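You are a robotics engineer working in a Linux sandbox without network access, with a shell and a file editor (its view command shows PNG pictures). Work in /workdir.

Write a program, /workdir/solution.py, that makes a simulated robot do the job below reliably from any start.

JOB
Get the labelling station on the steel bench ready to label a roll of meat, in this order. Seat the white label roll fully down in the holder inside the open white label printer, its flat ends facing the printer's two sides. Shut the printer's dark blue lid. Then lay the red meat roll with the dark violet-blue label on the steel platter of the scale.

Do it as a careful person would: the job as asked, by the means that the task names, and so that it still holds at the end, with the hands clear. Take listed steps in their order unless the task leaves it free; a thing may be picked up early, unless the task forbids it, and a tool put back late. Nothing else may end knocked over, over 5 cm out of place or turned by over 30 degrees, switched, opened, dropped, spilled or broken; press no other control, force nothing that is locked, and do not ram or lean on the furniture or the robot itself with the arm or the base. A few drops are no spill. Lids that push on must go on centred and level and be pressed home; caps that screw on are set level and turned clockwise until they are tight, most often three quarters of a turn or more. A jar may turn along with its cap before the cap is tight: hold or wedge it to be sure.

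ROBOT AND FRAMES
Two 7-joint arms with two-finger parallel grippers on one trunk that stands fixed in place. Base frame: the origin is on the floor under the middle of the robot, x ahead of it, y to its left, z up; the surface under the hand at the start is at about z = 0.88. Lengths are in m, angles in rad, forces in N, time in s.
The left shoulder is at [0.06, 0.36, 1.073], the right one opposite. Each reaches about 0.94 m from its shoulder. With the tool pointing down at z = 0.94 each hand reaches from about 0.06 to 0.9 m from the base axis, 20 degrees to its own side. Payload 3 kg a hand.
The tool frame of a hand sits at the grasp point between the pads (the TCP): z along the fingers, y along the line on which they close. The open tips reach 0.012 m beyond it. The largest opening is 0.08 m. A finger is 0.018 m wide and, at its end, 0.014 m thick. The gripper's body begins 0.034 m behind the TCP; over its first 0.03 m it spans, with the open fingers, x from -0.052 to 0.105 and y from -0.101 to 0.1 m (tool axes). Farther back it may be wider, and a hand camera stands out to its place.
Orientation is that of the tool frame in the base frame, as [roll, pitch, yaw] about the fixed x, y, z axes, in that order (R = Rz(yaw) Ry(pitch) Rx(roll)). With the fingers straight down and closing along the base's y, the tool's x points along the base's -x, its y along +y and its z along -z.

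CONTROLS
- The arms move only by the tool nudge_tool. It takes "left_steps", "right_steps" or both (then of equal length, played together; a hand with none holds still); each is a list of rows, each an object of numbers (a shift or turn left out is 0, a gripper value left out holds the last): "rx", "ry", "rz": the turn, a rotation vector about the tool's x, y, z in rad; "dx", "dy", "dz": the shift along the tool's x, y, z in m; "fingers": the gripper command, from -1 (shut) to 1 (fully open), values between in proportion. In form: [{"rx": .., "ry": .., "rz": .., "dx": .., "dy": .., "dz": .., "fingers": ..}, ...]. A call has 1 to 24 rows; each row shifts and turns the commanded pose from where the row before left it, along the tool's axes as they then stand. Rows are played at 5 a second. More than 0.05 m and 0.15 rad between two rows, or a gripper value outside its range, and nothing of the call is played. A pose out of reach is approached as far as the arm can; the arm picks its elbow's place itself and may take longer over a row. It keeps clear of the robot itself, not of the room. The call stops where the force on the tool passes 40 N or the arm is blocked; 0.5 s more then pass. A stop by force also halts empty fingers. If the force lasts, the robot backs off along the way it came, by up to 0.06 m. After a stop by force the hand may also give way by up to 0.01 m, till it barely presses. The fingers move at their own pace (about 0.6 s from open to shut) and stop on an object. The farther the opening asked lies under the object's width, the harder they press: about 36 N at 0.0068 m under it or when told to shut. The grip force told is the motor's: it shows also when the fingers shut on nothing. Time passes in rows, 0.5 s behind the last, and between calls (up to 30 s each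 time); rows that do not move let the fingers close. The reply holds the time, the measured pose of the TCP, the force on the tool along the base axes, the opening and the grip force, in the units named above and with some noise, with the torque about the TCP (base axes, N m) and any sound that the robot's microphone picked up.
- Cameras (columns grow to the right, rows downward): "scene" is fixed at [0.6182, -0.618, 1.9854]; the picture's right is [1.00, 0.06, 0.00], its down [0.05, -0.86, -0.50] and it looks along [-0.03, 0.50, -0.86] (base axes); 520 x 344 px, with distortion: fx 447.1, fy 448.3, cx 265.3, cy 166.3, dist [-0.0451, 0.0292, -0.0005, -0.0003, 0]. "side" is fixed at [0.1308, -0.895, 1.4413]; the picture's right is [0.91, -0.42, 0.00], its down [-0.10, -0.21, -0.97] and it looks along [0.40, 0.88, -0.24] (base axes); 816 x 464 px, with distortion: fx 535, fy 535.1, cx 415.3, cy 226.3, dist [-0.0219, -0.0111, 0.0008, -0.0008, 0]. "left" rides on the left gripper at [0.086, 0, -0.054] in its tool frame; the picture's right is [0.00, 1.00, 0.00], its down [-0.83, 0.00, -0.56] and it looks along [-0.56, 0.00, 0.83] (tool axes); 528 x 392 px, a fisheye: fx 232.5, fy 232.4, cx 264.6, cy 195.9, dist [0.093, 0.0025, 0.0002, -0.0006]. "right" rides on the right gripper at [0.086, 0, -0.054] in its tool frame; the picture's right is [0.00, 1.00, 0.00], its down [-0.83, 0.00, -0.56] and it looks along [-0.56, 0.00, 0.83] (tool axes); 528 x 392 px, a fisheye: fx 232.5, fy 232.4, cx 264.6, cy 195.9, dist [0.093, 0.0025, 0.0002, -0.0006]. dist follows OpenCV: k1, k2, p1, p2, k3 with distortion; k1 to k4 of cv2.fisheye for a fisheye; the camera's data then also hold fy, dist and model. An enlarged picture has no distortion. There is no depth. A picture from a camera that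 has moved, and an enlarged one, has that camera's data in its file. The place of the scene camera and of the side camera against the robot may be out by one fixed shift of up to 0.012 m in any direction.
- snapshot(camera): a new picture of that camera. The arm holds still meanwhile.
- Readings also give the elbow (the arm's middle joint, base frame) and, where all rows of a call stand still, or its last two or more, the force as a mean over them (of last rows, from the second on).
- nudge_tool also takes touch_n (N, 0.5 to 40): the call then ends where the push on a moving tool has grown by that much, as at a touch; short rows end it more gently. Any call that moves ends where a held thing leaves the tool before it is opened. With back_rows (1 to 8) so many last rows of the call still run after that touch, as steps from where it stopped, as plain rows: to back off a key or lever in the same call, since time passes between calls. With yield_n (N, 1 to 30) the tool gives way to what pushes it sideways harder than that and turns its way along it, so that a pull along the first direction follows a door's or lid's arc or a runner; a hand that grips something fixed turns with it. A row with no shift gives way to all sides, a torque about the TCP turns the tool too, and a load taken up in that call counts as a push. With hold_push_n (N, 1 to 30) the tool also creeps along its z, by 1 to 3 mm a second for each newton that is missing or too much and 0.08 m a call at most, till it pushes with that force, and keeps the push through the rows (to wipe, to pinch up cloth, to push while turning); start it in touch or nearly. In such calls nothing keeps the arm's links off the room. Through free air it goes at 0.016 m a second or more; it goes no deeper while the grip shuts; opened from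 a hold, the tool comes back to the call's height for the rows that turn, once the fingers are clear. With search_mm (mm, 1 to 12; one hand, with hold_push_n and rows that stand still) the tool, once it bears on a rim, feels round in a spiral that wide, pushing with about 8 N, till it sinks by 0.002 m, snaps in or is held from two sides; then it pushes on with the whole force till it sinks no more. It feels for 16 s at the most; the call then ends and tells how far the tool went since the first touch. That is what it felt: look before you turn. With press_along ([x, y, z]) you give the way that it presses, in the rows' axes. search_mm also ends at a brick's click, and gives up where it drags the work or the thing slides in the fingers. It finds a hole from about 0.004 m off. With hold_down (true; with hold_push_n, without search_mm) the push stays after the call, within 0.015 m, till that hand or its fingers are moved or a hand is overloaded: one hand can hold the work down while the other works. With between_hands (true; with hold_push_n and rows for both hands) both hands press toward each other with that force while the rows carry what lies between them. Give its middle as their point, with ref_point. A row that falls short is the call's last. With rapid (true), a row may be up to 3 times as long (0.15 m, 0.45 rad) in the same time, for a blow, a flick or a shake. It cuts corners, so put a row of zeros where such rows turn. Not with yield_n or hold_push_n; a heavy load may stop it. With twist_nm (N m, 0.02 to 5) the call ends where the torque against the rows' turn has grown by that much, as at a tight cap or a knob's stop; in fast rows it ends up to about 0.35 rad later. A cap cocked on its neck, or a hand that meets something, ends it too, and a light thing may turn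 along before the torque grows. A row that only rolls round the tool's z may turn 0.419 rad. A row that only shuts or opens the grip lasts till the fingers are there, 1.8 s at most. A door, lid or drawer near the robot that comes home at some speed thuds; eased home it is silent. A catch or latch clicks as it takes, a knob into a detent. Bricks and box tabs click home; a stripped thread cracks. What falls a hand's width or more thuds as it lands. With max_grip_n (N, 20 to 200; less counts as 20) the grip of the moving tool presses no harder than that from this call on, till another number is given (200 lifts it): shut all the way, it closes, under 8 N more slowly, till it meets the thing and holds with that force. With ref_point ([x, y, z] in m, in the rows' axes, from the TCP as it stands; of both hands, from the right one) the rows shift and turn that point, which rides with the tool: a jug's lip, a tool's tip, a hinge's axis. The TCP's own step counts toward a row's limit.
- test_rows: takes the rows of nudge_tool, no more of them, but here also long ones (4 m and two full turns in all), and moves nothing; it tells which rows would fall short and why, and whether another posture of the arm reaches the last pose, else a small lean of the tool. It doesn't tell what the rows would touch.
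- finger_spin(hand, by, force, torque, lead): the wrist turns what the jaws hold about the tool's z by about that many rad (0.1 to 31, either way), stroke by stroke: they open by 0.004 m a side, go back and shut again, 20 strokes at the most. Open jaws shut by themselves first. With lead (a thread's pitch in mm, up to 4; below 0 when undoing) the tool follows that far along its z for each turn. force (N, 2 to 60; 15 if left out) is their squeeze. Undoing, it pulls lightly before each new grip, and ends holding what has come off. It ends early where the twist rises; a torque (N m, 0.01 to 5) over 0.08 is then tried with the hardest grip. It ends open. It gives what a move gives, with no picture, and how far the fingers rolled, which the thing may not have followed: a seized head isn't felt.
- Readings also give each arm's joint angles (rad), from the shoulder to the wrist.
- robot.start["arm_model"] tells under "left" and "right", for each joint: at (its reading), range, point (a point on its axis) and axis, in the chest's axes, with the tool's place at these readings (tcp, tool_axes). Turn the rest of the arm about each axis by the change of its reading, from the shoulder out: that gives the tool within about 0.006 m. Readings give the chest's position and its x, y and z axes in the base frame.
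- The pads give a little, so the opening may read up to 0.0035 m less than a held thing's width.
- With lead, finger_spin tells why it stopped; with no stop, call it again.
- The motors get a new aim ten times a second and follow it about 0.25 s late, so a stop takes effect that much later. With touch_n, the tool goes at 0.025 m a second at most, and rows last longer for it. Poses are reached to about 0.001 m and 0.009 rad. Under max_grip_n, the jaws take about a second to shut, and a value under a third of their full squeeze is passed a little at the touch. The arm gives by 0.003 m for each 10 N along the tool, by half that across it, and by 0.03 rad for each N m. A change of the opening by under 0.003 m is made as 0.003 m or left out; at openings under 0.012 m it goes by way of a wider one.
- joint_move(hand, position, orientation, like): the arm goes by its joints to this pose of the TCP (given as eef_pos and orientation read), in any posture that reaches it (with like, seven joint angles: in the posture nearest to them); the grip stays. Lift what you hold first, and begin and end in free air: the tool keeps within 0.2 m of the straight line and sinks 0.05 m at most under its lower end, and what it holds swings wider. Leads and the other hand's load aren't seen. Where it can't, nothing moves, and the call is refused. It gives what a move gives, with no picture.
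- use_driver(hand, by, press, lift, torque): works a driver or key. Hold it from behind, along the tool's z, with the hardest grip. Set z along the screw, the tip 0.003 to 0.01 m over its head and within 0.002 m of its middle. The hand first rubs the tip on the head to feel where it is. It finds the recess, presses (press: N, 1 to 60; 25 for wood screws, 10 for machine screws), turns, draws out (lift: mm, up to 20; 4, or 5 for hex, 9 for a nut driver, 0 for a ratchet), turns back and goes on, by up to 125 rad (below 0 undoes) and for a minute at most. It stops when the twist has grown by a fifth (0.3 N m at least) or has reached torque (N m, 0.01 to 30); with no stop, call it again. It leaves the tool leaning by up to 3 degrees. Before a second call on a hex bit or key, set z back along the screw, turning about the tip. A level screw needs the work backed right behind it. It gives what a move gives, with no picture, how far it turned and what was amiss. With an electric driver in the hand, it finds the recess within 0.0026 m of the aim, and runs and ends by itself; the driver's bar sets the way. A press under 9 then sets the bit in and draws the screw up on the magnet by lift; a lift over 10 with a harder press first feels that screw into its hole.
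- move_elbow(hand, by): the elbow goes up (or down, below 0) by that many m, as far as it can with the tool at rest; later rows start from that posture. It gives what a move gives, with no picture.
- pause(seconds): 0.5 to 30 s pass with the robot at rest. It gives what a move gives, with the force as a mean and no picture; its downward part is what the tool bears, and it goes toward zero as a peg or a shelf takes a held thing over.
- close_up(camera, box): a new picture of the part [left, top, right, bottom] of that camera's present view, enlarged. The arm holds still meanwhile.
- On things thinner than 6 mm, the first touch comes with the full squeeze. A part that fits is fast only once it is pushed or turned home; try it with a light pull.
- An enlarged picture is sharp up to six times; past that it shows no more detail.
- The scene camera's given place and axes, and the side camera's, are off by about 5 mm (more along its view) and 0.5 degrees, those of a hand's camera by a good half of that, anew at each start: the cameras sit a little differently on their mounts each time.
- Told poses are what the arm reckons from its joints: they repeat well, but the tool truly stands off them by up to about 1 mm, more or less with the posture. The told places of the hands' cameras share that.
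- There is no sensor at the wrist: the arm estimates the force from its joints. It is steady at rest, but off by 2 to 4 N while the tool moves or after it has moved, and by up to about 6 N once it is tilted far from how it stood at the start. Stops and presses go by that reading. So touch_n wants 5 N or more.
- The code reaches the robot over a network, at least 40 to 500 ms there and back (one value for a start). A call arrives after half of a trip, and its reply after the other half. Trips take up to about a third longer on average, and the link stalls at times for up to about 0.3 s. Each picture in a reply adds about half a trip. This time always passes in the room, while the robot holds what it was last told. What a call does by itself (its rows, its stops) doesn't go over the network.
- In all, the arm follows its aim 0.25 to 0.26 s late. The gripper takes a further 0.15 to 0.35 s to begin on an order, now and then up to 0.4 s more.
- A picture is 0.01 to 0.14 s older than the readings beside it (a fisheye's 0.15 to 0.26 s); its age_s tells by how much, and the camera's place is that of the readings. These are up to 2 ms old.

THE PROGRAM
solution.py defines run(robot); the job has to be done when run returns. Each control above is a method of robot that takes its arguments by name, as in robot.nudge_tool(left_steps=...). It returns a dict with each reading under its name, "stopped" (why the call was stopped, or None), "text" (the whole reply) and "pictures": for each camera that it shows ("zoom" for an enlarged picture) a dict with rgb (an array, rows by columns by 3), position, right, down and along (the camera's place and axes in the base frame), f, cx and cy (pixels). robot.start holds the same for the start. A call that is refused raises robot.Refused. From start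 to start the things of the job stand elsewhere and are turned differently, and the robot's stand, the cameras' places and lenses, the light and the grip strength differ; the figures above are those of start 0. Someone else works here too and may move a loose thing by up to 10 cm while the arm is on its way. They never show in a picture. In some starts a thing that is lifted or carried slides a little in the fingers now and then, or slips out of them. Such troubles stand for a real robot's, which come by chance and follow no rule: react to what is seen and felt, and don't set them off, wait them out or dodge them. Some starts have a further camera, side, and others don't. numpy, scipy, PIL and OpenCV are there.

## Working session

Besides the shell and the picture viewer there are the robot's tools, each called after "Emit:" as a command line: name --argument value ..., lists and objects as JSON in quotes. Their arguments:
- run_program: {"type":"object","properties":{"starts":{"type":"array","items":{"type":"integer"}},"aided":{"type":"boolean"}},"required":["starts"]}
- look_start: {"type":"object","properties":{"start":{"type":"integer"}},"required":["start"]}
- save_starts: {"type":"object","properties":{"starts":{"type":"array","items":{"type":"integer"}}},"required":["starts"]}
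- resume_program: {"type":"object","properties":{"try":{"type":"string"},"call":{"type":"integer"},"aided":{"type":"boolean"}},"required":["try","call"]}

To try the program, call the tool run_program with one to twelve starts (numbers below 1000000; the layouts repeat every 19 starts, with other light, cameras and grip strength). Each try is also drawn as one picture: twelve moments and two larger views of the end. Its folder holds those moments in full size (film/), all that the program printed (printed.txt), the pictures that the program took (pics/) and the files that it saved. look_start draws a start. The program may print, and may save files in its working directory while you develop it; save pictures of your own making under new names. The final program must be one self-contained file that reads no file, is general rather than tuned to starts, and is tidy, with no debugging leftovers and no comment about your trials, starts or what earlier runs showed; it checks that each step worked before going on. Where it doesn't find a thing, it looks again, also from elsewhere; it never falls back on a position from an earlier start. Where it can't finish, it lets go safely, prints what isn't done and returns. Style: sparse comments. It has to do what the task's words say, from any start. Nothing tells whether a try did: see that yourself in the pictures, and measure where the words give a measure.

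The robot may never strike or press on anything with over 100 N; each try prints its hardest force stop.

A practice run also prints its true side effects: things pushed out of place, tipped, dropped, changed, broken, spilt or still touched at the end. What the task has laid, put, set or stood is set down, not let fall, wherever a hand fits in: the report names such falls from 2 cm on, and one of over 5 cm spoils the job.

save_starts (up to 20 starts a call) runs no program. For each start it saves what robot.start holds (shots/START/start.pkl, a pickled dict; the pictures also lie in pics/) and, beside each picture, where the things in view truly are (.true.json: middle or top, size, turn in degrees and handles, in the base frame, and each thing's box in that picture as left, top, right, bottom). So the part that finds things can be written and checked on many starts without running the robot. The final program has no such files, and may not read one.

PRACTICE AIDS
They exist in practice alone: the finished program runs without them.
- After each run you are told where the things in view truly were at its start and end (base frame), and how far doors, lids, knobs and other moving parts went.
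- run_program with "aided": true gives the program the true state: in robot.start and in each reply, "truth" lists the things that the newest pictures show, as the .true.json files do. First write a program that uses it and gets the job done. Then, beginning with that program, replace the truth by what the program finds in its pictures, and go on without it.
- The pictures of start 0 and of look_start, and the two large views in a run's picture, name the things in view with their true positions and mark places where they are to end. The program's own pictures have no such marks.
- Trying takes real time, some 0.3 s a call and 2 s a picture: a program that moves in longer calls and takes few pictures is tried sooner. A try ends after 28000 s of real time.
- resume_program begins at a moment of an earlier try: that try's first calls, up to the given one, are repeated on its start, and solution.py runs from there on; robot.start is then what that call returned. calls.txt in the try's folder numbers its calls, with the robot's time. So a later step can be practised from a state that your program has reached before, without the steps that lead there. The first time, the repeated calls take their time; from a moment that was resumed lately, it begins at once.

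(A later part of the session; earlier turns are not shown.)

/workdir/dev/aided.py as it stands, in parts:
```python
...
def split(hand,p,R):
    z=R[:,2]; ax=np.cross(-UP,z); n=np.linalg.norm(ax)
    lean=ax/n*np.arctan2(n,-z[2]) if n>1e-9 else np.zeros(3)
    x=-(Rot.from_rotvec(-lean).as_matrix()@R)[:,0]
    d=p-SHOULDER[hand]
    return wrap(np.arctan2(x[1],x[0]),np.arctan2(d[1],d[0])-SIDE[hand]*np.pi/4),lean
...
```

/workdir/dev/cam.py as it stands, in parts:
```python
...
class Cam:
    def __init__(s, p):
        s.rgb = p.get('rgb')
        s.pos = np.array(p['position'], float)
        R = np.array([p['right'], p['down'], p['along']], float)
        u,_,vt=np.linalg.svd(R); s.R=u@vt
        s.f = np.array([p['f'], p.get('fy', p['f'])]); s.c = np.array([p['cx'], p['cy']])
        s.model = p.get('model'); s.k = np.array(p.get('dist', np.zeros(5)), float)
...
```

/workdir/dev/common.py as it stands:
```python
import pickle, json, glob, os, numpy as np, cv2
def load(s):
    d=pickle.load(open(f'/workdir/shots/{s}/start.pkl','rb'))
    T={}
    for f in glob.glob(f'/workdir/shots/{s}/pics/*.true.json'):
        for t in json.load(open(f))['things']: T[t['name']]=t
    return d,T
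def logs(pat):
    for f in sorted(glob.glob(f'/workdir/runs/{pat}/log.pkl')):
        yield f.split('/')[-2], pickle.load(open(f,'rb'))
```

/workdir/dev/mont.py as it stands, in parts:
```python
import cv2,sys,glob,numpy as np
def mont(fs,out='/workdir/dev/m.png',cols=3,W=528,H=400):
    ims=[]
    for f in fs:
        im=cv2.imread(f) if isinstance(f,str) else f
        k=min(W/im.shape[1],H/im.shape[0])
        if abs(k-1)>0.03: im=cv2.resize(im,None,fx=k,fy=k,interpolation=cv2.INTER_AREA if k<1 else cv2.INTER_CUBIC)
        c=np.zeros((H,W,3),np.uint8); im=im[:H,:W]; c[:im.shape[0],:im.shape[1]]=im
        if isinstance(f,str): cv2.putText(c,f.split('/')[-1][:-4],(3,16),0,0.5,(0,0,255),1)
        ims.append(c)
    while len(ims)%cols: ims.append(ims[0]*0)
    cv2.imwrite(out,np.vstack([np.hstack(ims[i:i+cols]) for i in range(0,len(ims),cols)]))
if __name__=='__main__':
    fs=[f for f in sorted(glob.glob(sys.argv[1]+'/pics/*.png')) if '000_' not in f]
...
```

```bash
cd /workdir; mkdir -p src; cat > src/a_geometry.py <<'EOF'
"""Seat the label roll in the printer, shut its lid, then lay the meat roll on the scale."""
import itertools
from functools import cached_property

import cv2
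import numpy as np
from scipy.optimize import least_squares
from scipy.spatial.transform import Rotation as Rot

UP = np.array([0.0, 0.0, 1.0])
BENCH = 0.88
SIDE = {"left": 1, "right": -1}
SHOULDER = {hand: np.array([0.06, 0.36 * s, 1.073]) for hand, s in SIDE.items()}

# A thing's pose is (x, y, heading). The printer's origin is the middle of its well and the
# scale's the middle of its platter, both heading to their backs; a roll heads along its axis.
RIM, CHEEK_TOP, SEAT = 1.0, 0.962, 0.955
WELL = (0.048, 0.058)
HINGE, LID_OPEN = np.array([0.103, 0.0, 1.007]), np.radians(105)
LID_LENGTH, LID_HALF_WIDTH, LID_HALF_THICK, TAB_END = 0.25, 0.064, 0.006, 0.273
PLATTER, PLATTER_HALF = 0.98, np.array([0.14, 0.165])
ROLL_RADIUS, ROLL_HALF = 0.0425, 0.031
MEAT_RADIUS, MEAT_HALF = 0.031, 0.083


def grid(*axes):
    return np.array(list(itertools.product(*[np.atleast_1d(a) for a in axes])), float)


def ramp(x, zero, one):
    return np.clip((x - zero) / (one - zero), 0, 1)


def unit(v):
    return v / (np.linalg.norm(v, axis=-1, keepdims=True) + 1e-9)


def wrap(angle, middle=0.0, period=2 * np.pi):
    return (angle - middle + period / 2) % period - period / 2 + middle


def heading(angle):
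    return np.stack([np.cos(angle), np.sin(angle), np.zeros_like(angle)], -1)


def place(pose, points):
    """Points of a thing in the base frame, for one pose or for an array of poses."""
    pose, points = np.asarray(pose, float), np.asarray(points, float)
    x, y, a = (pose[:, i, None] if pose.ndim > 1 else pose[i] for i in range(3))
    u, v, z = np.moveaxis(points, -1, 0)
    return np.stack([x + u * np.cos(a) - v * np.sin(a), y + u * np.sin(a) + v * np.cos(a), z + 0 * x], -1)


def local(pose, points):
    return place((0, 0, -pose[2]), points - np.array([pose[0], pose[1], 0]))


def on_lid(angle, points):
    """Lid points (from the hinge, across, out of its top face) in the printer's frame."""
    c, s = np.cos(angle), np.sin(angle)
    return HINGE + np.asarray(points) @ np.array([[-c, 0, s], [0, 1, 0], [s, 0, c]])


def on_keypad(u, v):
    points = grid(u, v, 0)
    points[:, 2] = 0.931 + 0.364 * (points[:, 0] + 0.25)
    return points
EOF
cat > src/b_view.py <<'EOF'


class View:
    """One picture with its camera model and the cue maps drawn from it."""

    def __init__(self, picture, tool=None, width=0.08):
        self.rgb = picture["rgb"]
        self.told = np.array(picture["position"]), np.array([picture[k] for k in ("right", "down", "along")])
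        self.position, self.axes = self.told
        self.focal = np.array([picture["f"], picture.get("fy", picture["f"])])
        self.middle = np.array([picture["cx"], picture["cy"]])
        self.fisheye = picture.get("model") == "fisheye"
        self.dist = np.array(picture.get("dist", np.zeros(5)))
        self.valid = self._free_of_gripper(tool, width) if tool else np.ones(self.rgb.shape[:2], bool)
        self.edge_maps = {}

    def remount(self, error):
        position, axes = self.told
        self.position = position + error[:3] @ axes
        self.axes = Rot.from_rotvec(error[3:]).as_matrix() @ axes
        return self

    def _distort(self, angle):
        k = self.dist
        if self.fisheye:
            return angle * np.polyval([*k[3::-1], 1], angle ** 2)
        r = np.tan(np.minimum(angle, 1.0))
        return r * np.polyval([k[1], k[0], 1], r ** 2)

    @cached_property
    def _lens(self):
        angles = np.linspace(0, 1.6 if self.fisheye else 1.0, 400)
        return angles, self._distort(angles)

    def project(self, points):
        q = (points - self.position) @ self.axes.T
        r = np.hypot(q[..., 0], q[..., 1]) + 1e-9
        return q[..., :2] * (self._distort(np.arctan2(r, q[..., 2])) / r)[..., None] * self.focal + self.middle

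    def cast(self, pixels, height):
        xy = (pixels - self.middle) / self.focal
        angle = np.interp(np.linalg.norm(xy, axis=1), *self._lens[::-1])[:, None]
        rays = np.hstack([unit(xy) * np.sin(angle), np.cos(angle)]) @ self.axes
        rays = rays[rays[:, 2] < -0.1]
        return self.position + rays * (height - self.position[2]) / rays[:, 2:]

    def _free_of_gripper(self, tool, width):
        position, axes = tool
        hidden = np.zeros(self.rgb.shape[:2], np.uint8)
        parts = [grid(0.016, np.linspace(y, y + 0.02, 3), [-0.034, -0.06]) for y in np.arange(-0.12, 0.11, 0.02)]
        for s in (-1, 1):
            parts.append(grid([-0.009, 0.009], s * (width / 2 + np.array([0, 0.014])), [0.012, -0.008]))
            parts.append(np.vstack([parts[-1][1::2], grid([-0.011, 0.011], s * (width / 2 + np.array([0.01, 0.026])), [-0.02, -0.036])]))
        for part in parts:
            cv2.fillConvexPoly(hidden, cv2.convexHull(np.int32(self.project(position + part @ axes.T))), 1)
        _, regions = cv2.connectedComponents(np.uint8(cv2.blur(self.rgb.max(2), (3, 3)) < 14))
        corners = regions[[0, 0, -1, -1], [0, -1, 0, -1]]
        hidden[np.isin(regions, corners[corners > 0])] = 1
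        return cv2.dilate(hidden, np.ones((11, 11), np.uint8)) == 0

    def read(self, image, pixels):
        flat = np.float32(pixels).reshape(-1, 2)
        rows = np.resize(flat, (len(flat) // 1024 + 1, 1024, 2))
        values = cv2.remap(image, rows, None, cv2.INTER_LINEAR).reshape(-1, *image.shape[2:])
        return values[:len(flat)].reshape(pixels.shape[:-1] + image.shape[2:])

    def cue(self, name, points):
        return self.read(self.cues[name], self.project(points))

    @cached_property
    def cues(self):
        image = cv2.GaussianBlur(np.float32(self.rgb), (0, 0), 0.7)
        pixels = image[self.valid]
        grey = pixels[(pixels.max(1) < 250) & (pixels.min(1) > 0.5 * np.median(pixels))]
        image /= np.median(grey / grey.mean(1, keepdims=True), 0)
        r, g, b = cv2.split(image)
        rg, gb = (r - g) / (r + g + b + 40), (g - b) / (r + g + b + 40)
        light = image.mean(2) / np.float32(np.percentile(pixels.mean(1), 65))
        plain = ramp(np.hypot(rg, gb), 0.07, 0.035)
        cues = {
            "seen": np.ones_like(light),
            "red": ramp(rg, 0.05, 0.13) * ramp(gb, 0.09, 0.05),
            "violet": ramp(gb, -0.035, -0.09) * ramp(rg, -0.04, -0.015) * ramp(rg, 0.1, 0.06),
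            "green": ramp(rg, -0.02, -0.06) * ramp(gb, 0.01, 0.04),
            "orange": ramp(rg, 0.01, 0.04) * ramp(gb, 0.04, 0.08),
            "blue": ramp(rg, -0.015, -0.04) * ramp(gb, -0.04, -0.075),
            "cyan": ramp(rg, -0.06, -0.14) * ramp(gb, 0.03, 0.0),
            "slate": ramp(light, 0.6, 0.45) * ramp(rg + gb, -0.015, -0.045) * ramp(rg + gb, -0.22, -0.15),
            "dim": ramp(light, 0.95, 0.65),
            "pale": ramp(light, 0.5, 0.75) * plain,
            "warm": np.clip(rg + gb, -0.03, 0.08),
            "light": light,
        }
        return {name: np.float32(cue * self.valid) for name, cue in cues.items()}

    @cached_property
    def thin_edges(self):
        """Edge pixels as their strength and twice their normal's angle (cosine, sine)."""
        image = cv2.GaussianBlur(np.float32(self.rgb), (0, 0), 1.1)
        gx, gy = (cv2.Sobel(image, -1, *d, scale=1 / 8) for d in ((1, 0), (0, 1)))
        c, s = (gx ** 2 - gy ** 2).mean(2), (2 * gx * gy).mean(2)
        size, angle = np.sqrt(np.hypot(c, s)), np.arctan2(s, c)
        rows, columns = np.indices(size.shape)
        here, step = np.dstack([columns, rows]), np.dstack([np.cos(angle / 2), np.sin(angle / 2)])
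        ridge = (size >= self.read(size, here + step)) & (size > self.read(size, here - step))
        noise = max(0.3, np.percentile(size[self.valid & (self.rgb.min(2) < 250)], 30))
        strength = ramp(size, 1.5 * noise, 4.5 * noise) * ridge * self.valid
        return np.float32(np.dstack([strength, strength * np.cos(angle), strength * np.sin(angle)]))

    def edges(self, blur):
        if blur not in self.edge_maps:
            self.edge_maps[blur] = cv2.GaussianBlur(self.thin_edges, (0, 0), blur) * np.float32(2.5 * blur)
        return self.edge_maps[blur]

    def edge_match(self, points, tangents, blur):
        pixels = self.project(points)
        x, y = np.moveaxis(unit(self.project(points + 1e-3 * tangents) - pixels), -1, 0)
        field = self.read(self.edges(blur), pixels)
        return np.clip(field[..., 1] * (y * y - x * x) - field[..., 2] * 2 * x * y, -0.5, 1)
EOF
cat > src/c_find.py <<'EOF'


def climb(score, pose, steps, halvings):
    """Pattern search for the nearest peak of a score that takes an array of poses."""
    moves = grid(*[(0, -1, 1)] * len(pose)) * steps
    for _ in range(halvings):
        for _ in range(8):
            scores = score(pose + moves)
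            pose = pose + moves[np.argmax(scores)]
            if np.argmax(scores) == 0:
                break
        moves = moves / 2
    return pose, scores.max()


def peaks(poses, scores, count, apart=0.02):
    found = []
    for pose in poses[np.argsort(-scores)[:600]]:
        if all(np.hypot(*(pose - p)[:2]) > apart or abs(wrap(pose[2] - p[2], 0, np.pi)) > 0.5 for p in found):
            found.append(pose)
            if len(found) == count:
                break
    return found


def in_work_area(points):
    return (points[:, 0] > 0.15) & (points[:, 0] < 1.05) & (np.abs(points[:, 1] - 0.1) < 0.7)


class Pattern:
    """A thing known by its colours: parts of (cue, weight, points), and one spot to start from."""

    def __init__(self, seed_cue, seed_point, parts, enough, period=2 * np.pi):
        self.seed_cue, self.seed_point, self.parts = seed_cue, np.array(seed_point), parts
        self.enough, self.period = enough, period

    def points(self, view, poses, points):
        return place(poses, points)

    def score(self, view, poses):
        total = sum(w * view.cue(cue, self.points(view, poses, p)).mean(1) for cue, w, p in self.parts)
        return total / sum(w for _, w, _ in self.parts if w > 0)

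    def find(self, views):
        def score(poses):
            return sum(np.maximum(self.score(view, poses), 0) ** 2 for view in views)

        seeds = np.vstack([v.cast(np.argwhere(v.cues[self.seed_cue] > 0.5)[:, ::-1], self.seed_point[2]) for v in views])
        cells, counts = np.unique(np.round(seeds[in_work_area(seeds), :2] / 0.012), axis=0, return_counts=True)
        if not len(cells):
            return None
        turns = grid(0, 0, np.arange(0, self.period, np.radians(10)))
        turns[:, :2] = -place(turns, self.seed_point[None])[:, 0, :2]
        poses = (np.pad(cells[np.argsort(-counts)[:250]] * 0.012, ((0, 0), (0, 1)))[:, None] + turns).reshape(-1, 3)
        pose, _ = max((climb(score, p, (0.008, 0.008, 0.08), 4) for p in peaks(poses, score(poses), 5)), key=lambda r: r[1])
        self.last = [float(self.score(view, pose[None])[0]) for view in views]
        return pose if max(self.last) > self.enough else None


class Sausage(Pattern):
    """A round thing lying at some height: its points are (along its axis, across the line of sight)."""

    def points(self, view, poses, points):
        middle, axis = np.column_stack([poses[:, :2], np.full(len(poses), self.seed_point[2])]), heading(poses[:, 2])
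        sight = view.position - middle
        across = unit(np.cross(axis, sight))
        bulge = np.sqrt(np.maximum(MEAT_RADIUS ** 2 - points[:, 1] ** 2, 0)) * points[:, 2]
        return (middle[:, None] + points[:, :1] * axis[:, None] + points[:, 1:2] * across[:, None]
                + bulge[:, None] * np.cross(across, axis)[:, None])


def meat_pattern(surface):
    beside = grid(np.linspace(-0.055, 0.055, 9), [-0.036, 0.036], 0)
    beyond = grid([-0.095, 0.095], [-0.012, 0, 0.012], 0)
    return Sausage("violet", (0, 0, surface + MEAT_RADIUS), [
        ("violet", 1, grid(np.linspace(-0.03, 0.03, 7), np.linspace(-0.026, 0.026, 7), 1)),
        ("red", 1, grid([-0.06, -0.053, -0.046, 0.046, 0.053, 0.06], np.linspace(-0.022, 0.022, 5), 0.9)),
        ("red", -1, np.vstack([beside, beyond])),
        ("red", -1, grid(np.linspace(-0.034, 0.034, 7), [-0.015, 0, 0.015], 1)),
        ("violet", -1, beside),
    ], enough=0.3, period=np.pi)


PRINTER = Pattern("green", (-0.118, -0.085, 0.996), [
    ("green", 1, grid([-0.124, -0.112], [-0.095, -0.085, -0.075], 0.996)),
    ("slate", 2, on_lid(LID_OPEN, grid(np.linspace(0.012, 0.24, 7), [-0.055, -0.02, 0.02, 0.055], 0))),
    ("slate", -1, on_lid(LID_OPEN, grid(np.linspace(0.05, 0.24, 7), [-0.076, 0.076], 0))),
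    ("pale", 1, grid([-0.135, -0.095, -0.056, 0.056, 0.085], [-0.052, 0, 0.052], RIM)),
    ("dim", 1, grid([-0.04, 0, 0.04], [-0.05, -0.03, 0.03, 0.05], RIM)),
    ("dim", -1, grid([-0.056, 0.056], [-0.05, -0.03, 0.03, 0.05], RIM)),
], enough=0.55)

SCALE = Pattern("cyan", (-0.195, -0.06, 0.951), [
    ("cyan", 2, on_keypad([-0.202, -0.188], np.r_[np.linspace(-0.145, 0.02, 8), np.linspace(0.07, 0.135, 4)])),
    ("green", 0.5, on_keypad([-0.256, -0.243], [-0.153, -0.14, -0.127])),
    ("orange", 0.5, on_keypad([-0.256, -0.243], [-0.098, -0.085, -0.072])),
    ("blue", 0.5, on_keypad([-0.256, -0.243], [-0.043, -0.03, -0.017])),
    ("dim", 1, on_keypad([-0.225, -0.168], np.linspace(-0.16, 0.155, 6))),
    ("pale", 1, grid([-0.13, -0.07], np.linspace(-0.15, 0.15, 5), PLATTER)),
], enough=0.5)


def roll_score(view, middle, axis, blur):
    """How well label rolls with these middles and axes show in a view: outline, blank paper, brown core."""
    sight = view.position - middle
    offset = np.sum(sight * axis, 1, keepdims=True)
    toward = sight - offset * axis
    limb = np.arccos(np.minimum(ROLL_RADIUS / (np.linalg.norm(toward, axis=1, keepdims=True) + 1e-9), 1))
    toward = unit(toward)
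    near = np.sign(offset) * ROLL_HALF
    end_seen = ramp((np.abs(offset[:, 0]) - ROLL_HALF) / np.linalg.norm(sight, axis=1), 0.05, 0.3)
    across = np.cross(axis, toward)

    def radial(angle):
        return np.cos(angle)[..., None] * toward[:, None] + np.sin(angle)[..., None] * across[:, None]

    def spot(angle, along, radius=ROLL_RADIUS):
        return middle[:, None] + radius * radial(angle) + (along + 0 * angle)[..., None] * axis[:, None]

    def arc(angle, along):
        return view.edge_match(spot(angle, along), radial(angle + np.pi / 2), blur).mean(1)

    front = limb * np.linspace(-0.85, 0.85, 7)
    side, along = grid([-1, 1], np.linspace(-0.8, 0.8, 5) * ROLL_HALF).T
    outline = view.edge_match(spot(limb * side, along), axis[:, None], blur).mean(1) + 0.7 * (arc(front, near) + arc(front, -near))
    outline += 0.7 * end_seen * arc(np.pi + (np.pi - limb) * np.linspace(-0.85, 0.85, 7), near)
    side, along = grid([-0.45, 0, 0.45], [-0.01, 0.01]).T
    paper = view.project(spot(limb * side, along))
    blank = view.read(view.cues["pale"], paper) * ramp(view.read(view.edges(blur), paper)[..., 0], 0.9, 0.2)
    round_ = np.linspace(0, 2 * np.pi, 8, endpoint=False) + 0 * limb
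    core = view.cue("warm", spot(round_, near, 0.018)).mean(1) - view.cue("warm", spot(round_, near, 0.032)).mean(1)
    return (outline / 2.4 + 0.3 * end_seen * ramp(core, 0, 0.03)) * (0.3 + 0.7 * blank.mean(1))


def find_roll(views, poses, height=BENCH + ROLL_RADIUS):
    """The best pose of the lying label roll near any of these poses, and its score in each view."""
    def scores(poses, blur):
        middle = np.column_stack([poses[:, :2], np.full(len(poses), height)])
        return np.array([roll_score(view, middle, heading(poses[:, 2]), view.blur(middle.mean(0), blur)) for view in views])

    found = []
    for pose in peaks(poses, scores(poses, 0.004).sum(0), 8):
        pose, _ = climb(lambda p: scores(p, 0.003).sum(0), pose, (0.004, 0.004, 0.1), 2)
        found.append(climb(lambda p: scores(p, 0.0015).sum(0), pose, (0.002, 0.002, 0.04), 3))
    found.sort(key=lambda r: -r[1])
    find_roll.last = found
    pose = found[0][0]
    return pose, scores(pose[None], 0.0015)[:, 0]
EOF
python3 - <<'EOF'
s=open('/workdir/src/b_view.py').read()
s=s.replace('''    def edges(self, blur):''','''    def blur(self, point, tolerance):
        return max(1.2, round(2 * tolerance * self.focal[0] / np.linalg.norm(point - self.position)) / 2)

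    def edges(self, blur):''')
open('/workdir/src/b_view.py','w').write(s)
EOF
cat > dev/build.sh <<'EOF'
cat /workdir/src/*.py > /workdir/dev/sol.py
EOF
sh dev/build.sh
cat >> dev/common.py <<'EOF'
def mkview(S,r,k):
    p=r['pictures'][k]
    if k in('left','right'):
        return S.View(p,(np.array(r[k+'_eef_pos']),S.Rot.from_euler('xyz',r[k+'_orientation']).as_matrix()),r[k+'_width'])
    return S.View(p)
def tposes(T):
    o={}
    if 'printer lid' in T:
        piv=T['printer lid']['pivot']; a=np.radians(-20); o['printer']=np.array([piv[0]-0.103*np.cos(a),piv[1]-0.103*np.sin(a),a])
    if 'scale platter' in T: t=T['scale platter']; o['scale']=np.array([*t['top'][:2],np.radians(t['yaw']+90)])
    for n,k in (('meat','one-pound ground sirloin roll'),('roll','label roll')):
        if k in T: t=T[k]; o[n]=np.array([*t['centre'][:2],np.radians(t['yaw'])])
    return o
def err(p,t,per=2*np.pi):
    if p is None: return 'NONE'
    return '%5.1f %5.1f %5.1f'%((p[0]-t[0])*1e3,(p[1]-t[1])*1e3,np.degrees((p[2]-t[2]+per/2)%per-per/2))
EOF
cat > dev/t1.py <<'EOF'
import sys,time; sys.path.insert(0,'/workdir/dev')
from common import *; import sol as S
for s in range(19):
    d,T=load(s); tp=tposes(T); t0=time.time()
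    V=[mkview(S,d,k) for k in ('left','right','scene')]
    out=[]
    for n,P in (('printer',S.PRINTER),('scale',S.SCALE),('meat',S.meat_pattern(0.88))):
        p=P.find(V); out.append(err(p,tp[n],P.period)+' '+str(np.round(P.last,2)))
    print(s,' | '.join(out),'%.1f'%(time.time()-t0))
EOF
python3 dev/t1.py
```

```text
0  -7.3  -1.7   1.7 [0.96 0.97 0.45] |  -2.5   4.2  -0.3 [0.99 0.97 0.9 ] |  -6.0   9.0  -0.5 [0.81 0.65 0.25] 0.7
1  -6.2   1.0  -0.3 [0.96 0.96 0.6 ] |  -3.0   5.0   0.0 [0.95 0.99 0.94] |   4.0   2.0  -1.3 [0.65 0.62 0.27] 0.6
2  -3.2   3.0  -0.3 [0.65 0.96 0.68] |   1.5   2.2  -0.8 [0.96 1.   0.92] |  -2.0 -11.0   1.8 [0.83 0.88 0.19] 0.6
3  -2.2  -0.0   0.8 [0.97 0.97 0.72] |  -1.0  16.0   0.0 [0.61 0.47 0.96] |  -4.0   8.0  -0.1 [0.82 0.68 0.44] 0.6
4  -4.2   1.0  -0.3 [0.95 0.99 0.91] |   5.0  -1.0  -1.1 [0.94 0.97 0.91] |  -7.0   2.0   0.6 [0.84 0.79 0.34] 0.6
5   2.7   1.3   0.6 [0.76 0.97 0.85] |   5.5   1.2   0.3 [0.99 0.93 0.96] |   8.0  -6.0  -0.8 [0.78 0.75 0.85] 0.6
6  -2.2   1.0   0.8 [0.96 0.99 0.98] |  -1.0  -3.0  -0.2 [0.99 1.   0.59] | -11.0  -2.0   0.3 [0.82 0.93 0.65] 0.6
7  -2.5  -7.6  -0.3 [0.92 0.98 0.71] |  -0.4  -9.1  -0.3 [0.96 0.98 0.99] | -11.0  -6.0  -1.3 [0.94 0.92 0.26] 0.6
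8  -3.2  -2.0   0.8 [0.92 0.97 0.84] |   0.0  -0.0   0.6 [0.94 0.98 0.9 ] |  -1.0   5.0   0.4 [0.8  0.61 0.74] 0.6
9  -8.3   3.3   1.1 [0.97 0.97 0.85] |  -3.0   3.0  -0.7 [1.   0.98 0.95] |   2.0  -6.0  -0.4 [0.44 0.78 0.4 ] 0.6
10  -6.5  -0.6   0.9 [0.69 0.98 0.81] |  -1.4   2.9  -0.3 [0.98 0.99 0.97] |  -4.0   6.0  -1.5 [0.86 0.79 0.59] 0.6
11   1.7   0.3  -1.1 [0.88 0.93 0.9 ] |   6.5  -0.8  -0.8 [0.92 0.97 0.94] |   4.0   7.0   0.4 [0.79 0.71 0.46] 0.6
12  -6.3   2.3  -0.6 [0.9  0.96 0.63] |  -2.0   6.0   0.0 [0.94 1.   0.92] |   2.0   9.0   2.4 [0.73 0.65 0.19] 0.6
13  -4.2  -0.0   0.3 [0.95 0.97 0.71] |   2.0  -1.0  -0.6 [0.99 1.   0.97] |  -2.0   8.0  -1.0 [0.78 0.71 0.6 ] 0.6
14  -3.2  -1.0   0.8 [0.97 0.96 0.81] |  -0.4   1.9  -0.5 [0.98 0.99 0.98] |  -1.0   4.0   1.1 [0.85 0.8  0.65] 0.6
15  -1.2  -1.0  -0.3 [0.8  0.94 0.66] |  -1.0   3.0   0.0 [0.97 0.98 0.78] |  -7.0   8.0   0.2 [0.87 0.75 0.54] 0.6
16  -3.3  -3.7   1.7 [0.85 0.97 0.54] |   0.6  -9.1  -0.3 [0.93 1.   0.95] |   3.0 -14.0  -0.0 [0.85 0.79 0.31] 0.6
17   1.7  -0.7   0.6 [0.8  0.97 0.69] |   4.6  -2.1  -1.5 [0.95 0.99 0.89] |  12.0   3.0  -1.7 [0.75 0.46 0.85] 0.6
18  -3.3   2.3   0.6 [0.95 0.98 0.59] |   1.0   6.0   0.9 [0.97 0.95 0.96] |   6.0  -6.0  -0.3 [0.8  0.76 0.45] 0.6
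```

```bash
cd /workdir; cat > dev/t2.py <<'EOF'
import sys,time; sys.path.insert(0,'/workdir/dev')
from common import *; import sol as S
prof=[]
for name,log in logs('00[67]*'):
    for tag,r in log:
        if tag in('m_high',):
            k=list(r['pictures'])[0]; v=mkview(S,r,k); T={t['name']:t for t in r['truth']}; p=tposes(T)['meat']
            P=S.meat_pattern(0.88); xs=np.arange(-0.09,0.091,0.003)
            pts=S.grid(xs,[-0.012,0,0.012],1); pts[:,2]=np.sqrt(np.clip(1-(np.maximum(np.abs(pts[:,0])-0.048,0)/0.031)**2,0,1))
            X=P.points(v,p[None],pts)
            red=v.cue('red',X).reshape(-1,3).mean(1); vi=v.cue('violet',X).reshape(-1,3).mean(1)
            print(name[4:].ljust(8),''.join('R' if a>.5 else 'v' if b>.5 else '.' for a,b in zip(red,vi)))
print(' '*8,''.join('|' if abs(round(x*1000))%30==0 else ' ' for x in xs))
poses=S.grid(np.arange(0.2,0.68,0.012),np.arange(-0.45,0.55,0.012),np.arange(0,np.pi,np.pi/12))
for s in range(19):
    d,T=load(s); tp=tposes(T); t0=time.time()
    V=[mkview(S,d,k) for k in ('left','right','scene')]
    p,sc=S.find_roll(V,poses)
    oth=[r[1] for r in S.find_roll.last if np.hypot(*(r[0]-p)[:2])>0.03]
    print(s,err(p,tp['roll'],np.pi),sc.round(2),round(sc.sum(),2),np.round(oth[:2],2),'%.1f'%(time.time()-t0))
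EOF
python3 dev/t2.py
```

```text
start1   ..RRR..RRRRRR.......vvvvvvvvvvvvvvvvvv..RRRRRRRRRRRRRRR......
start2   ...RR...RRRRR.......vvvvvvvvvvvvvvvvvv...RRRRRRRRRRRRRR......
start3   ......RRRRRRRR......vvvvvvvvvvvvvvvvvv...RRRRRRRRRRRRRRRRRR..
start10  ......RRRRRRRR.......vvvvvvvvvvvvvvvvv...RRRRRRRRRRR.....R...
start4   ......RRRRRRRR......vvvvv.vvvvvvvvvvvv...RRRRRRRRRRRRR..RRR..
start5   ...R.....RRRRR.......vvvvvvvvvvvvvvvvv...RRRRRRRRRRRRRR......
start6   ......RRRRRRR.......vvvvvvv.vvvvvvvvvv...RRRRRRRRRRR.....R...
start7   ......RRRRRRRR.......vvvvvvvvvvvvvvvvvv..RRRRRRRRRRRRRRRRRR..
start8   ..RRR.....RRRR.......vvvvvvvvvvvvvvvvv...RRRRRRRRRRRRRR......
start9   ..........RRRRR......vvvvvvvvvvvvvvvvvv...RRRRRRRRRRRRR......
         |         |         |         |         |         |         |
0  -2.5  -3.0   0.8 [0.85 1.04 0.09] 1.98 [1.02 1.02] 1.5
1  37.5 429.5 -65.3 [0.29 0.69 0.32] 1.3 [1.29 1.08] 1.5
2  -1.0  -2.0  -1.4 [0.71 0.66 0.4 ] 1.76 [1.31 0.98] 1.6
3  -0.5  -3.0   0.1 [0.52 0.74 0.17] 1.43 [1.12 0.96] 1.5
4  -1.5  -3.0   0.7 [0.91 0.62 0.34] 1.87 [1.35 1.35] 1.6
5   0.5  -3.0  -0.9 [0.73 0.96 0.77] 2.46 [0.8  0.69] 1.5
6  -2.0   0.5  -0.5 [0.81 0.7  0.85] 2.36 [0.92 0.9 ] 1.6
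7  -1.5  -3.5  -1.4 [0.93 0.8  0.39] 2.12 [0.95 0.91] 1.5
8  -4.0  -5.0   0.6 [0.33 0.78 0.61] 1.72 [0.82 0.79] 1.6
9  -0.5   3.0  -0.1 [0.49 0.83 0.14] 1.45 [0.88 0.85] 1.5
10  -1.5   0.0  -0.4 [0.95 0.81 0.43] 2.19 [1.19 1.19] 1.5
11   0.0  -1.5  -1.6 [1.01 0.33 0.28] 1.61 [1.19 1.06] 1.5
12 -136.5 249.5 -67.4 [0.3  0.45 0.45] 1.2 [1.2  1.05] 1.5
13   1.0  -1.5  -0.2 [0.67 0.72 0.51] 1.89 [0.88 0.74] 1.5
14  -1.0  -4.0  -0.9 [0.77 1.18 0.8 ] 2.75 [0.95 0.93] 1.6
15  -2.0   1.5   0.3 [1.12 0.64 0.17] 1.93 [1.15 1.1 ] 1.6
16   1.0 312.5  10.3 [0.5  0.12 0.21] 0.83 [0.75 0.73] 1.5
17  -1.5  -0.5  -0.6 [0.79 0.6  0.27] 1.66 [1.02 0.91] 1.5
18  -2.0  -0.5  -1.4 [0.35 0.55 0.33] 1.24 [0.88 0.8 ] 1.6
```

```bash
cd /workdir; python3 - <<'EOF'
s=open('src/c_find.py').read()
s=s.replace('''grid(np.linspace(-0.03, 0.03, 7), np.linspace(-0.026, 0.026, 7), 1)),
        ("red", 1, grid([-0.06, -0.053, -0.046, 0.046, 0.053, 0.06], np.linspace(-0.022, 0.022, 5), 0.9)),''','''grid(np.linspace(-0.028, 0.021, 8), np.linspace(-0.028, 0.028, 9), 1)),
        ("red", 1, grid([-0.058, -0.052, 0.035, 0.042, 0.05, 0.058], np.linspace(-0.026, 0.026, 7), 0.95)),''')
s=s.replace("grid(np.linspace(-0.034, 0.034, 7), [-0.015, 0, 0.015], 1)","grid([-0.045, -0.039, -0.01, 0.021, 0.027], [-0.015, 0, 0.015], 1)")
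s=s.replace("grid(np.linspace(-0.055, 0.055, 9), [-0.036, 0.036], 0)","grid(np.linspace(-0.055, 0.055, 9), [-0.038, -0.034, 0.034, 0.038], 0)")
s=s.replace("enough=0.3, period=np.pi)","enough=0.3)")
s=s.replace("(0.3 + 0.7 * blank.mean(1))","blank.mean(1) ** 2")
open('src/c_find.py','w').write(s)
EOF
sh dev/build.sh; cat > dev/t2.py <<'EOF'
import sys,time; sys.path.insert(0,'/workdir/dev')
from common import *; import sol as S
def free(tp):
    poses=S.grid(np.arange(0.2,0.68,0.012),np.arange(-0.45,0.55,0.012),np.arange(0,np.pi,np.pi/12))
    X=poses*[1,1,0]
    for n,lo,hi in (('printer',(-0.146,-0.065),(0.17,0.065)),('scale',(-0.276,-0.17),(0.145,0.17)),('meat',(-0.07,-0.031),(0.07,0.031))):
        q=S.local(tp[n],X)[:,:2]; k=~np.all((q>np.array(lo)-0.02)&(q<np.array(hi)+0.02),1); poses=poses[k]; X=X[k]
    return poses
def rep(tag,V,tp,poses):
    t0=time.time(); p,sc=S.find_roll(V,poses)
    oth=[r for r in S.find_roll.last if np.hypot(*(r[0]-p)[:2])>0.03]
    print(tag,err(p,tp['roll'],np.pi),sc.round(2),round(sc.sum(),2),[(round(float(o[1]),2),o[0][:2].round(2).tolist()) for o in oth[:1]],'%.1f'%(time.time()-t0))
if __name__=='__main__':
  for s in range(19):
    d,T=load(s); tp=tposes(T)
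    V=[mkview(S,d,k) for k in ('left','right','scene')]
    P=S.meat_pattern(0.88); print('meat',err(P.find(V),tp['meat']),np.round(P.last,2),end=' || ')
    rep(s,V,tp,free(tp))
  for name,log in logs('00[67]*'):
    tp=tposes({t['name']:t for t in log[0][1]['truth']})
    V=[mkview(S,r,k) for tag,r in log if tag in('survey',) for k in r['pictures']]
    rep(name,V,tp,free(tp))
EOF
python3 dev/t2.py
```

```text
meat  -3.0   2.0  -0.4 [0.89 0.73 0.22] || 0  -2.5  -3.0   0.8 [0.84 1.04 0.05] 1.93 [(0.95, [0.33, 0.41])] 1.0
meat  -3.0   3.0   1.4 [0.61 0.71 0.28] || 1  -9.5   1.0   2.9 [0.11 0.27 0.88] 1.26 [(1.08, [0.34, 0.31])] 1.0
meat   0.0  -4.0  -0.3 [0.87 0.88 0.15] || 2  -8.5  10.5  -0.8 [0.14 0.23 1.04] 1.41 [(1.28, [0.3, 0.23])] 1.1
meat  -1.0   0.0  -1.8 [0.82 0.75 0.42] || 3  -3.5   3.5   4.7 [0.39 0.58 0.2 ] 1.17 [(1.07, [0.49, 0.37])] 1.1
meat  -2.0  -1.0  -0.3 [0.94 0.73 0.37] || 4  -0.5  -2.5   0.2 [0.92 0.63 0.17] 1.72 [(1.32, [0.44, 0.39])] 1.0
meat   3.0  -3.0  -0.9 [0.82 0.68 0.87] || 5   0.5  -2.5  -0.7 [0.54 0.95 0.6 ] 2.08 [(0.62, [0.39, -0.45])] 1.0
meat  -4.0   0.0   0.3 [0.85 0.94 0.57] || 6  -2.0   0.5  -0.5 [0.81 0.7  0.8 ] 2.31 [(0.78, [0.39, 0.29])] 1.0
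meat  -4.0  -4.0   0.4 [0.95 0.92 0.36] || 7  -1.5  -3.0  -1.1 [0.92 0.81 0.24] 1.98 [(0.84, [0.67, 0.44])] 0.9
meat  -1.0  -2.0   0.4 [0.76 0.63 0.79] || 8  -4.5  -5.0   0.6 [0.33 0.77 0.35] 1.45 [(0.71, [0.63, -0.06])] 1.0
meat  -2.0   0.0   1.3 [0.31 0.83 0.34] || 9  -0.5   3.0  -0.1 [0.49 0.83 0.14] 1.45 [(0.77, [0.67, 0.37])] 1.1
meat  -2.0   0.0  -0.2 [0.89 0.88 0.58] || 10  -1.0   0.5  -1.6 [0.95 0.78 0.41] 2.14 [(1.1, [0.46, 0.34])] 1.1
meat   0.0   0.0  -0.1 [0.88 0.68 0.46] || 11   0.0  -1.5  -1.6 [0.97 0.31 0.24] 1.53 [(1.08, [0.3, 0.35])] 1.0
meat  -2.0   2.0   2.4 [0.8  0.72 0.19] || 12  -9.0  13.5  -0.4 [0.14 0.11 1.01] 1.26 [(1.0, [0.36, 0.38])] 1.0
meat   0.0   0.0   0.9 [0.91 0.8  0.47] || 13  -0.5  -2.0   0.6 [0.52 0.7  0.34] 1.55 [(0.79, [0.38, 0.52])] 1.0
meat  -2.0  -3.0   0.5 [0.86 0.88 0.65] || 14  -1.0  -4.0  -0.9 [0.76 1.16 0.63] 2.54 [(0.92, [0.31, 0.46])] 1.0
meat  -1.0   3.0   0.0 [0.88 0.79 0.61] || 15  -2.0   1.5   0.2 [1.12 0.64 0.17] 1.93 [(1.13, [0.37, 0.4])] 1.1
meat   3.0 -10.0  -0.3 [0.67 0.84 0.31] || 16 371.0 -469.0  -9.3 [-0.    0.01  0.71] 0.71 [(0.7, [0.67, 0.44])] 0.9
meat   4.0   2.0  -1.1 [0.78 0.48 0.79] || 17  -1.5   0.0  -0.1 [0.78 0.62 0.2 ] 1.59 [(0.66, [0.26, 0.17])] 1.1
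meat   2.0  -2.0  -0.1 [0.88 0.64 0.32] || 18  -1.0  -1.0   1.8 [0.33 0.56 0.17] 1.05 [(0.58, [0.38, 0.51])] 1.1
006_start1  -2.5  -3.5  -3.4 [0.71 0.48] 1.19 [(0.78, [0.66, -0.07])] 0.7
006_start2   1.0  -7.0   2.0 [0.93 0.42] 1.35 [(0.8, [0.23, -0.22])] 0.8
006_start3  -0.5  -1.5   2.4 [0.7 1. ] 1.7 [(0.86, [0.23, -0.21])] 0.8
007_start10  -1.0   0.0  -1.6 [0.91 0.86] 1.77 [(0.67, [0.24, 0.06])] 0.8
007_start11  -0.5   1.0   0.0 [1.01 0.5 ] 1.51 [(0.73, [0.23, -0.26])] 0.8
007_start4   1.0  -3.0   0.7 [1.23 0.75] 1.97 [(0.74, [0.23, -0.2])] 0.8
007_start5   1.5  -0.5  -1.9 [1.12 0.76] 1.89 [(0.79, [0.23, -0.21])] 0.7
007_start6  -1.5  -1.5  -0.5 [0.96 1.1 ] 2.06 [(0.6, [0.64, 0.39])] 0.7
007_start7  -0.5  -2.5  -0.4 [1.27 0.67] 1.94 [(0.76, [0.62, -0.08])] 0.7
007_start8  -3.0  -3.0  -1.1 [0.42 1.03] 1.45 [(0.75, [0.66, -0.07])] 0.7
007_start9  -4.5  -1.5   1.1 [0.88 0.55] 1.43 [(0.63, [0.46, -0.29])] 0.8
```

```bash
cd /workdir; cat > dev/t3.py <<'EOF'
from t2 import *
for name,log in logs('00[67]*'):
    tp=tposes({t['name']:t for t in log[0][1]['truth']})
    V=[mkview(S,r,k) for tag,r in log if tag in('survey','start') for k in r['pictures'] if k in('left','right')]
    rep(name+' all',V,tp,free(tp))
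    P=free(tp); P=P[np.hypot(*(P-tp['roll'])[:,:2].T)<0.13]
    for tg in ('r_high','r_low','r_at'):
        V=[mkview(S,r,k) for tag,r in log if tag==tg for k in r['pictures']]
        if V: rep('    '+tg,V,tp,P)
EOF
cd dev; python3 t3.py
```

```text
006_start1 all  -3.5  -2.5  -1.7 [0.46 0.33 0.61 0.55] 1.94 [(1.18, [0.35, 0.31])] 1.5
    r_high  -3.5  -9.0 -90.0 [0.52] 0.52 [(0.3, [0.31, -0.25])] 0.2
    r_low   3.5  -0.5  -3.4 [0.54] 0.54 [(0.17, [0.29, -0.23])] 0.2
    r_at   9.0 -40.0 -79.0 [0.29] 0.29 [(0.22, [0.3, -0.15])] 0.2
006_start2 all  -1.0  -3.5  -0.8 [0.6  0.77 0.73 0.53] 2.64 [(1.13, [0.43, -0.45])] 1.5
    r_high  -3.5  -1.0  -0.3 [0.72] 0.72 [(0.32, [0.3, -0.14])] 0.2
    r_low  -1.5   0.5   0.9 [0.7] 0.7 [] 0.2
    r_at -26.5 -31.5 -70.6 [0.36] 0.36 [(0.33, [0.3, -0.01])] 0.2
006_start3 all  -1.5  -2.5   0.1 [0.61 0.57 0.75 0.93] 2.85 [(1.08, [0.43, 0.49])] 1.6
    r_high   2.0  -3.5   0.7 [0.65] 0.65 [(0.32, [0.39, 0.17])] 0.2
    r_low   1.0  -1.0   3.0 [0.58] 0.58 [(0.31, [0.34, 0.1])] 0.2
    r_at  -2.0  -8.0  -3.1 [0.4] 0.4 [(0.35, [0.42, 0.1])] 0.2
007_start10 all  -1.0   0.0  -1.0 [0.8  0.97 0.9  0.86] 3.53 [(1.23, [0.47, 0.34])] 1.5
    r_high  -0.5  -1.0  -1.1 [0.75] 0.75 [(0.3, [0.44, 0.03])] 0.2
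    r_low  -1.0  -2.0   0.6 [0.59] 0.59 [(0.29, [0.61, -0.06])] 0.2
    r_at  -2.0  -0.5  -1.7 [0.35] 0.35 [(0.3, [0.52, -0.0])] 0.2
007_start11 all  -1.0   0.0  -1.0 [0.43 0.89 1.05 0.45] 2.81 [(1.24, [0.46, 0.34])] 1.4
007_start4 all   1.0  -3.0   0.4 [0.68 0.85 1.23 0.74] 3.5 [(1.08, [0.66, -0.13])] 1.4
    r_high   0.0  -1.0   0.2 [0.59] 0.59 [(0.23, [0.48, 0.1])] 0.2
    r_low   0.0   2.0  -0.2 [0.76] 0.76 [(0.29, [0.45, -0.03])] 0.2
    r_at  -3.0 -35.0 -67.2 [0.34] 0.34 [(0.25, [0.42, 0.01])] 0.2
007_start5 all   0.5  -1.5  -0.7 [0.89 0.58 1.03 0.82] 3.32 [(0.92, [0.66, -0.07])] 1.5
    r_high   0.5  -2.0   1.0 [0.69] 0.69 [(0.28, [0.44, 0.17])] 0.2
    r_low   0.5  -2.0   0.0 [0.87] 0.87 [(0.28, [0.41, 0.15])] 0.2
    r_at   0.0  -1.0   3.5 [0.3] 0.3 [(0.29, [0.39, 0.06])] 0.2
007_start6 all  -1.5  -1.5  -0.5 [0.91 0.71 0.96 1.1 ] 3.67 [(1.03, [0.67, 0.39])] 1.4
    r_high   1.0  -2.5  -2.4 [0.52] 0.52 [(0.29, [0.3, 0.03])] 0.2
    r_low   1.5  -0.5  -0.0 [0.51] 0.51 [(0.37, [0.5, -0.09])] 0.2
    r_at  -2.5   2.5   4.5 [0.45] 0.45 [(0.39, [0.33, -0.01])] 0.2
007_start7 all  -1.0  -2.5  -0.6 [0.78 0.93 1.25 0.68] 3.64 [(1.09, [0.61, -0.07])] 1.5
    r_high   1.0   0.0   1.1 [0.63] 0.63 [(0.34, [0.5, -0.05])] 0.2
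    r_low   1.5  -1.0   0.2 [0.62] 0.62 [(0.34, [0.5, -0.05])] 0.2
    r_at   2.0  -2.0  -1.2 [0.4] 0.4 [(0.34, [0.46, -0.03])] 0.2
007_start8 all  -4.0  -3.5   0.0 [0.68 0.39 0.38 1.04] 2.49 [(1.26, [0.65, -0.07])] 1.5
    r_high   0.5   1.5   0.1 [0.58] 0.58 [(0.31, [0.41, 0.38])] 0.2
    r_low   0.0   1.0  -1.0 [0.58] 0.58 [(0.33, [0.41, 0.19])] 0.2
    r_at -23.5   5.5 -10.3 [0.31] 0.31 [(0.21, [0.35, 0.23])] 0.2
007_start9 all  -3.5  -0.5   0.5 [0.63 0.33 0.81 0.49] 2.26 [(1.06, [0.67, 0.36])] 1.5
    r_high  -3.0   0.5   2.5 [0.53] 0.53 [(0.16, [0.33, 0.11])] 0.2
    r_low  -2.5  -1.0  -0.8 [0.77] 0.77 [(0.32, [0.34, 0.04])] 0.2
    r_at  -4.0  -2.0  -0.1 [0.41] 0.41 [(0.3, [0.3, -0.03])] 0.2
```

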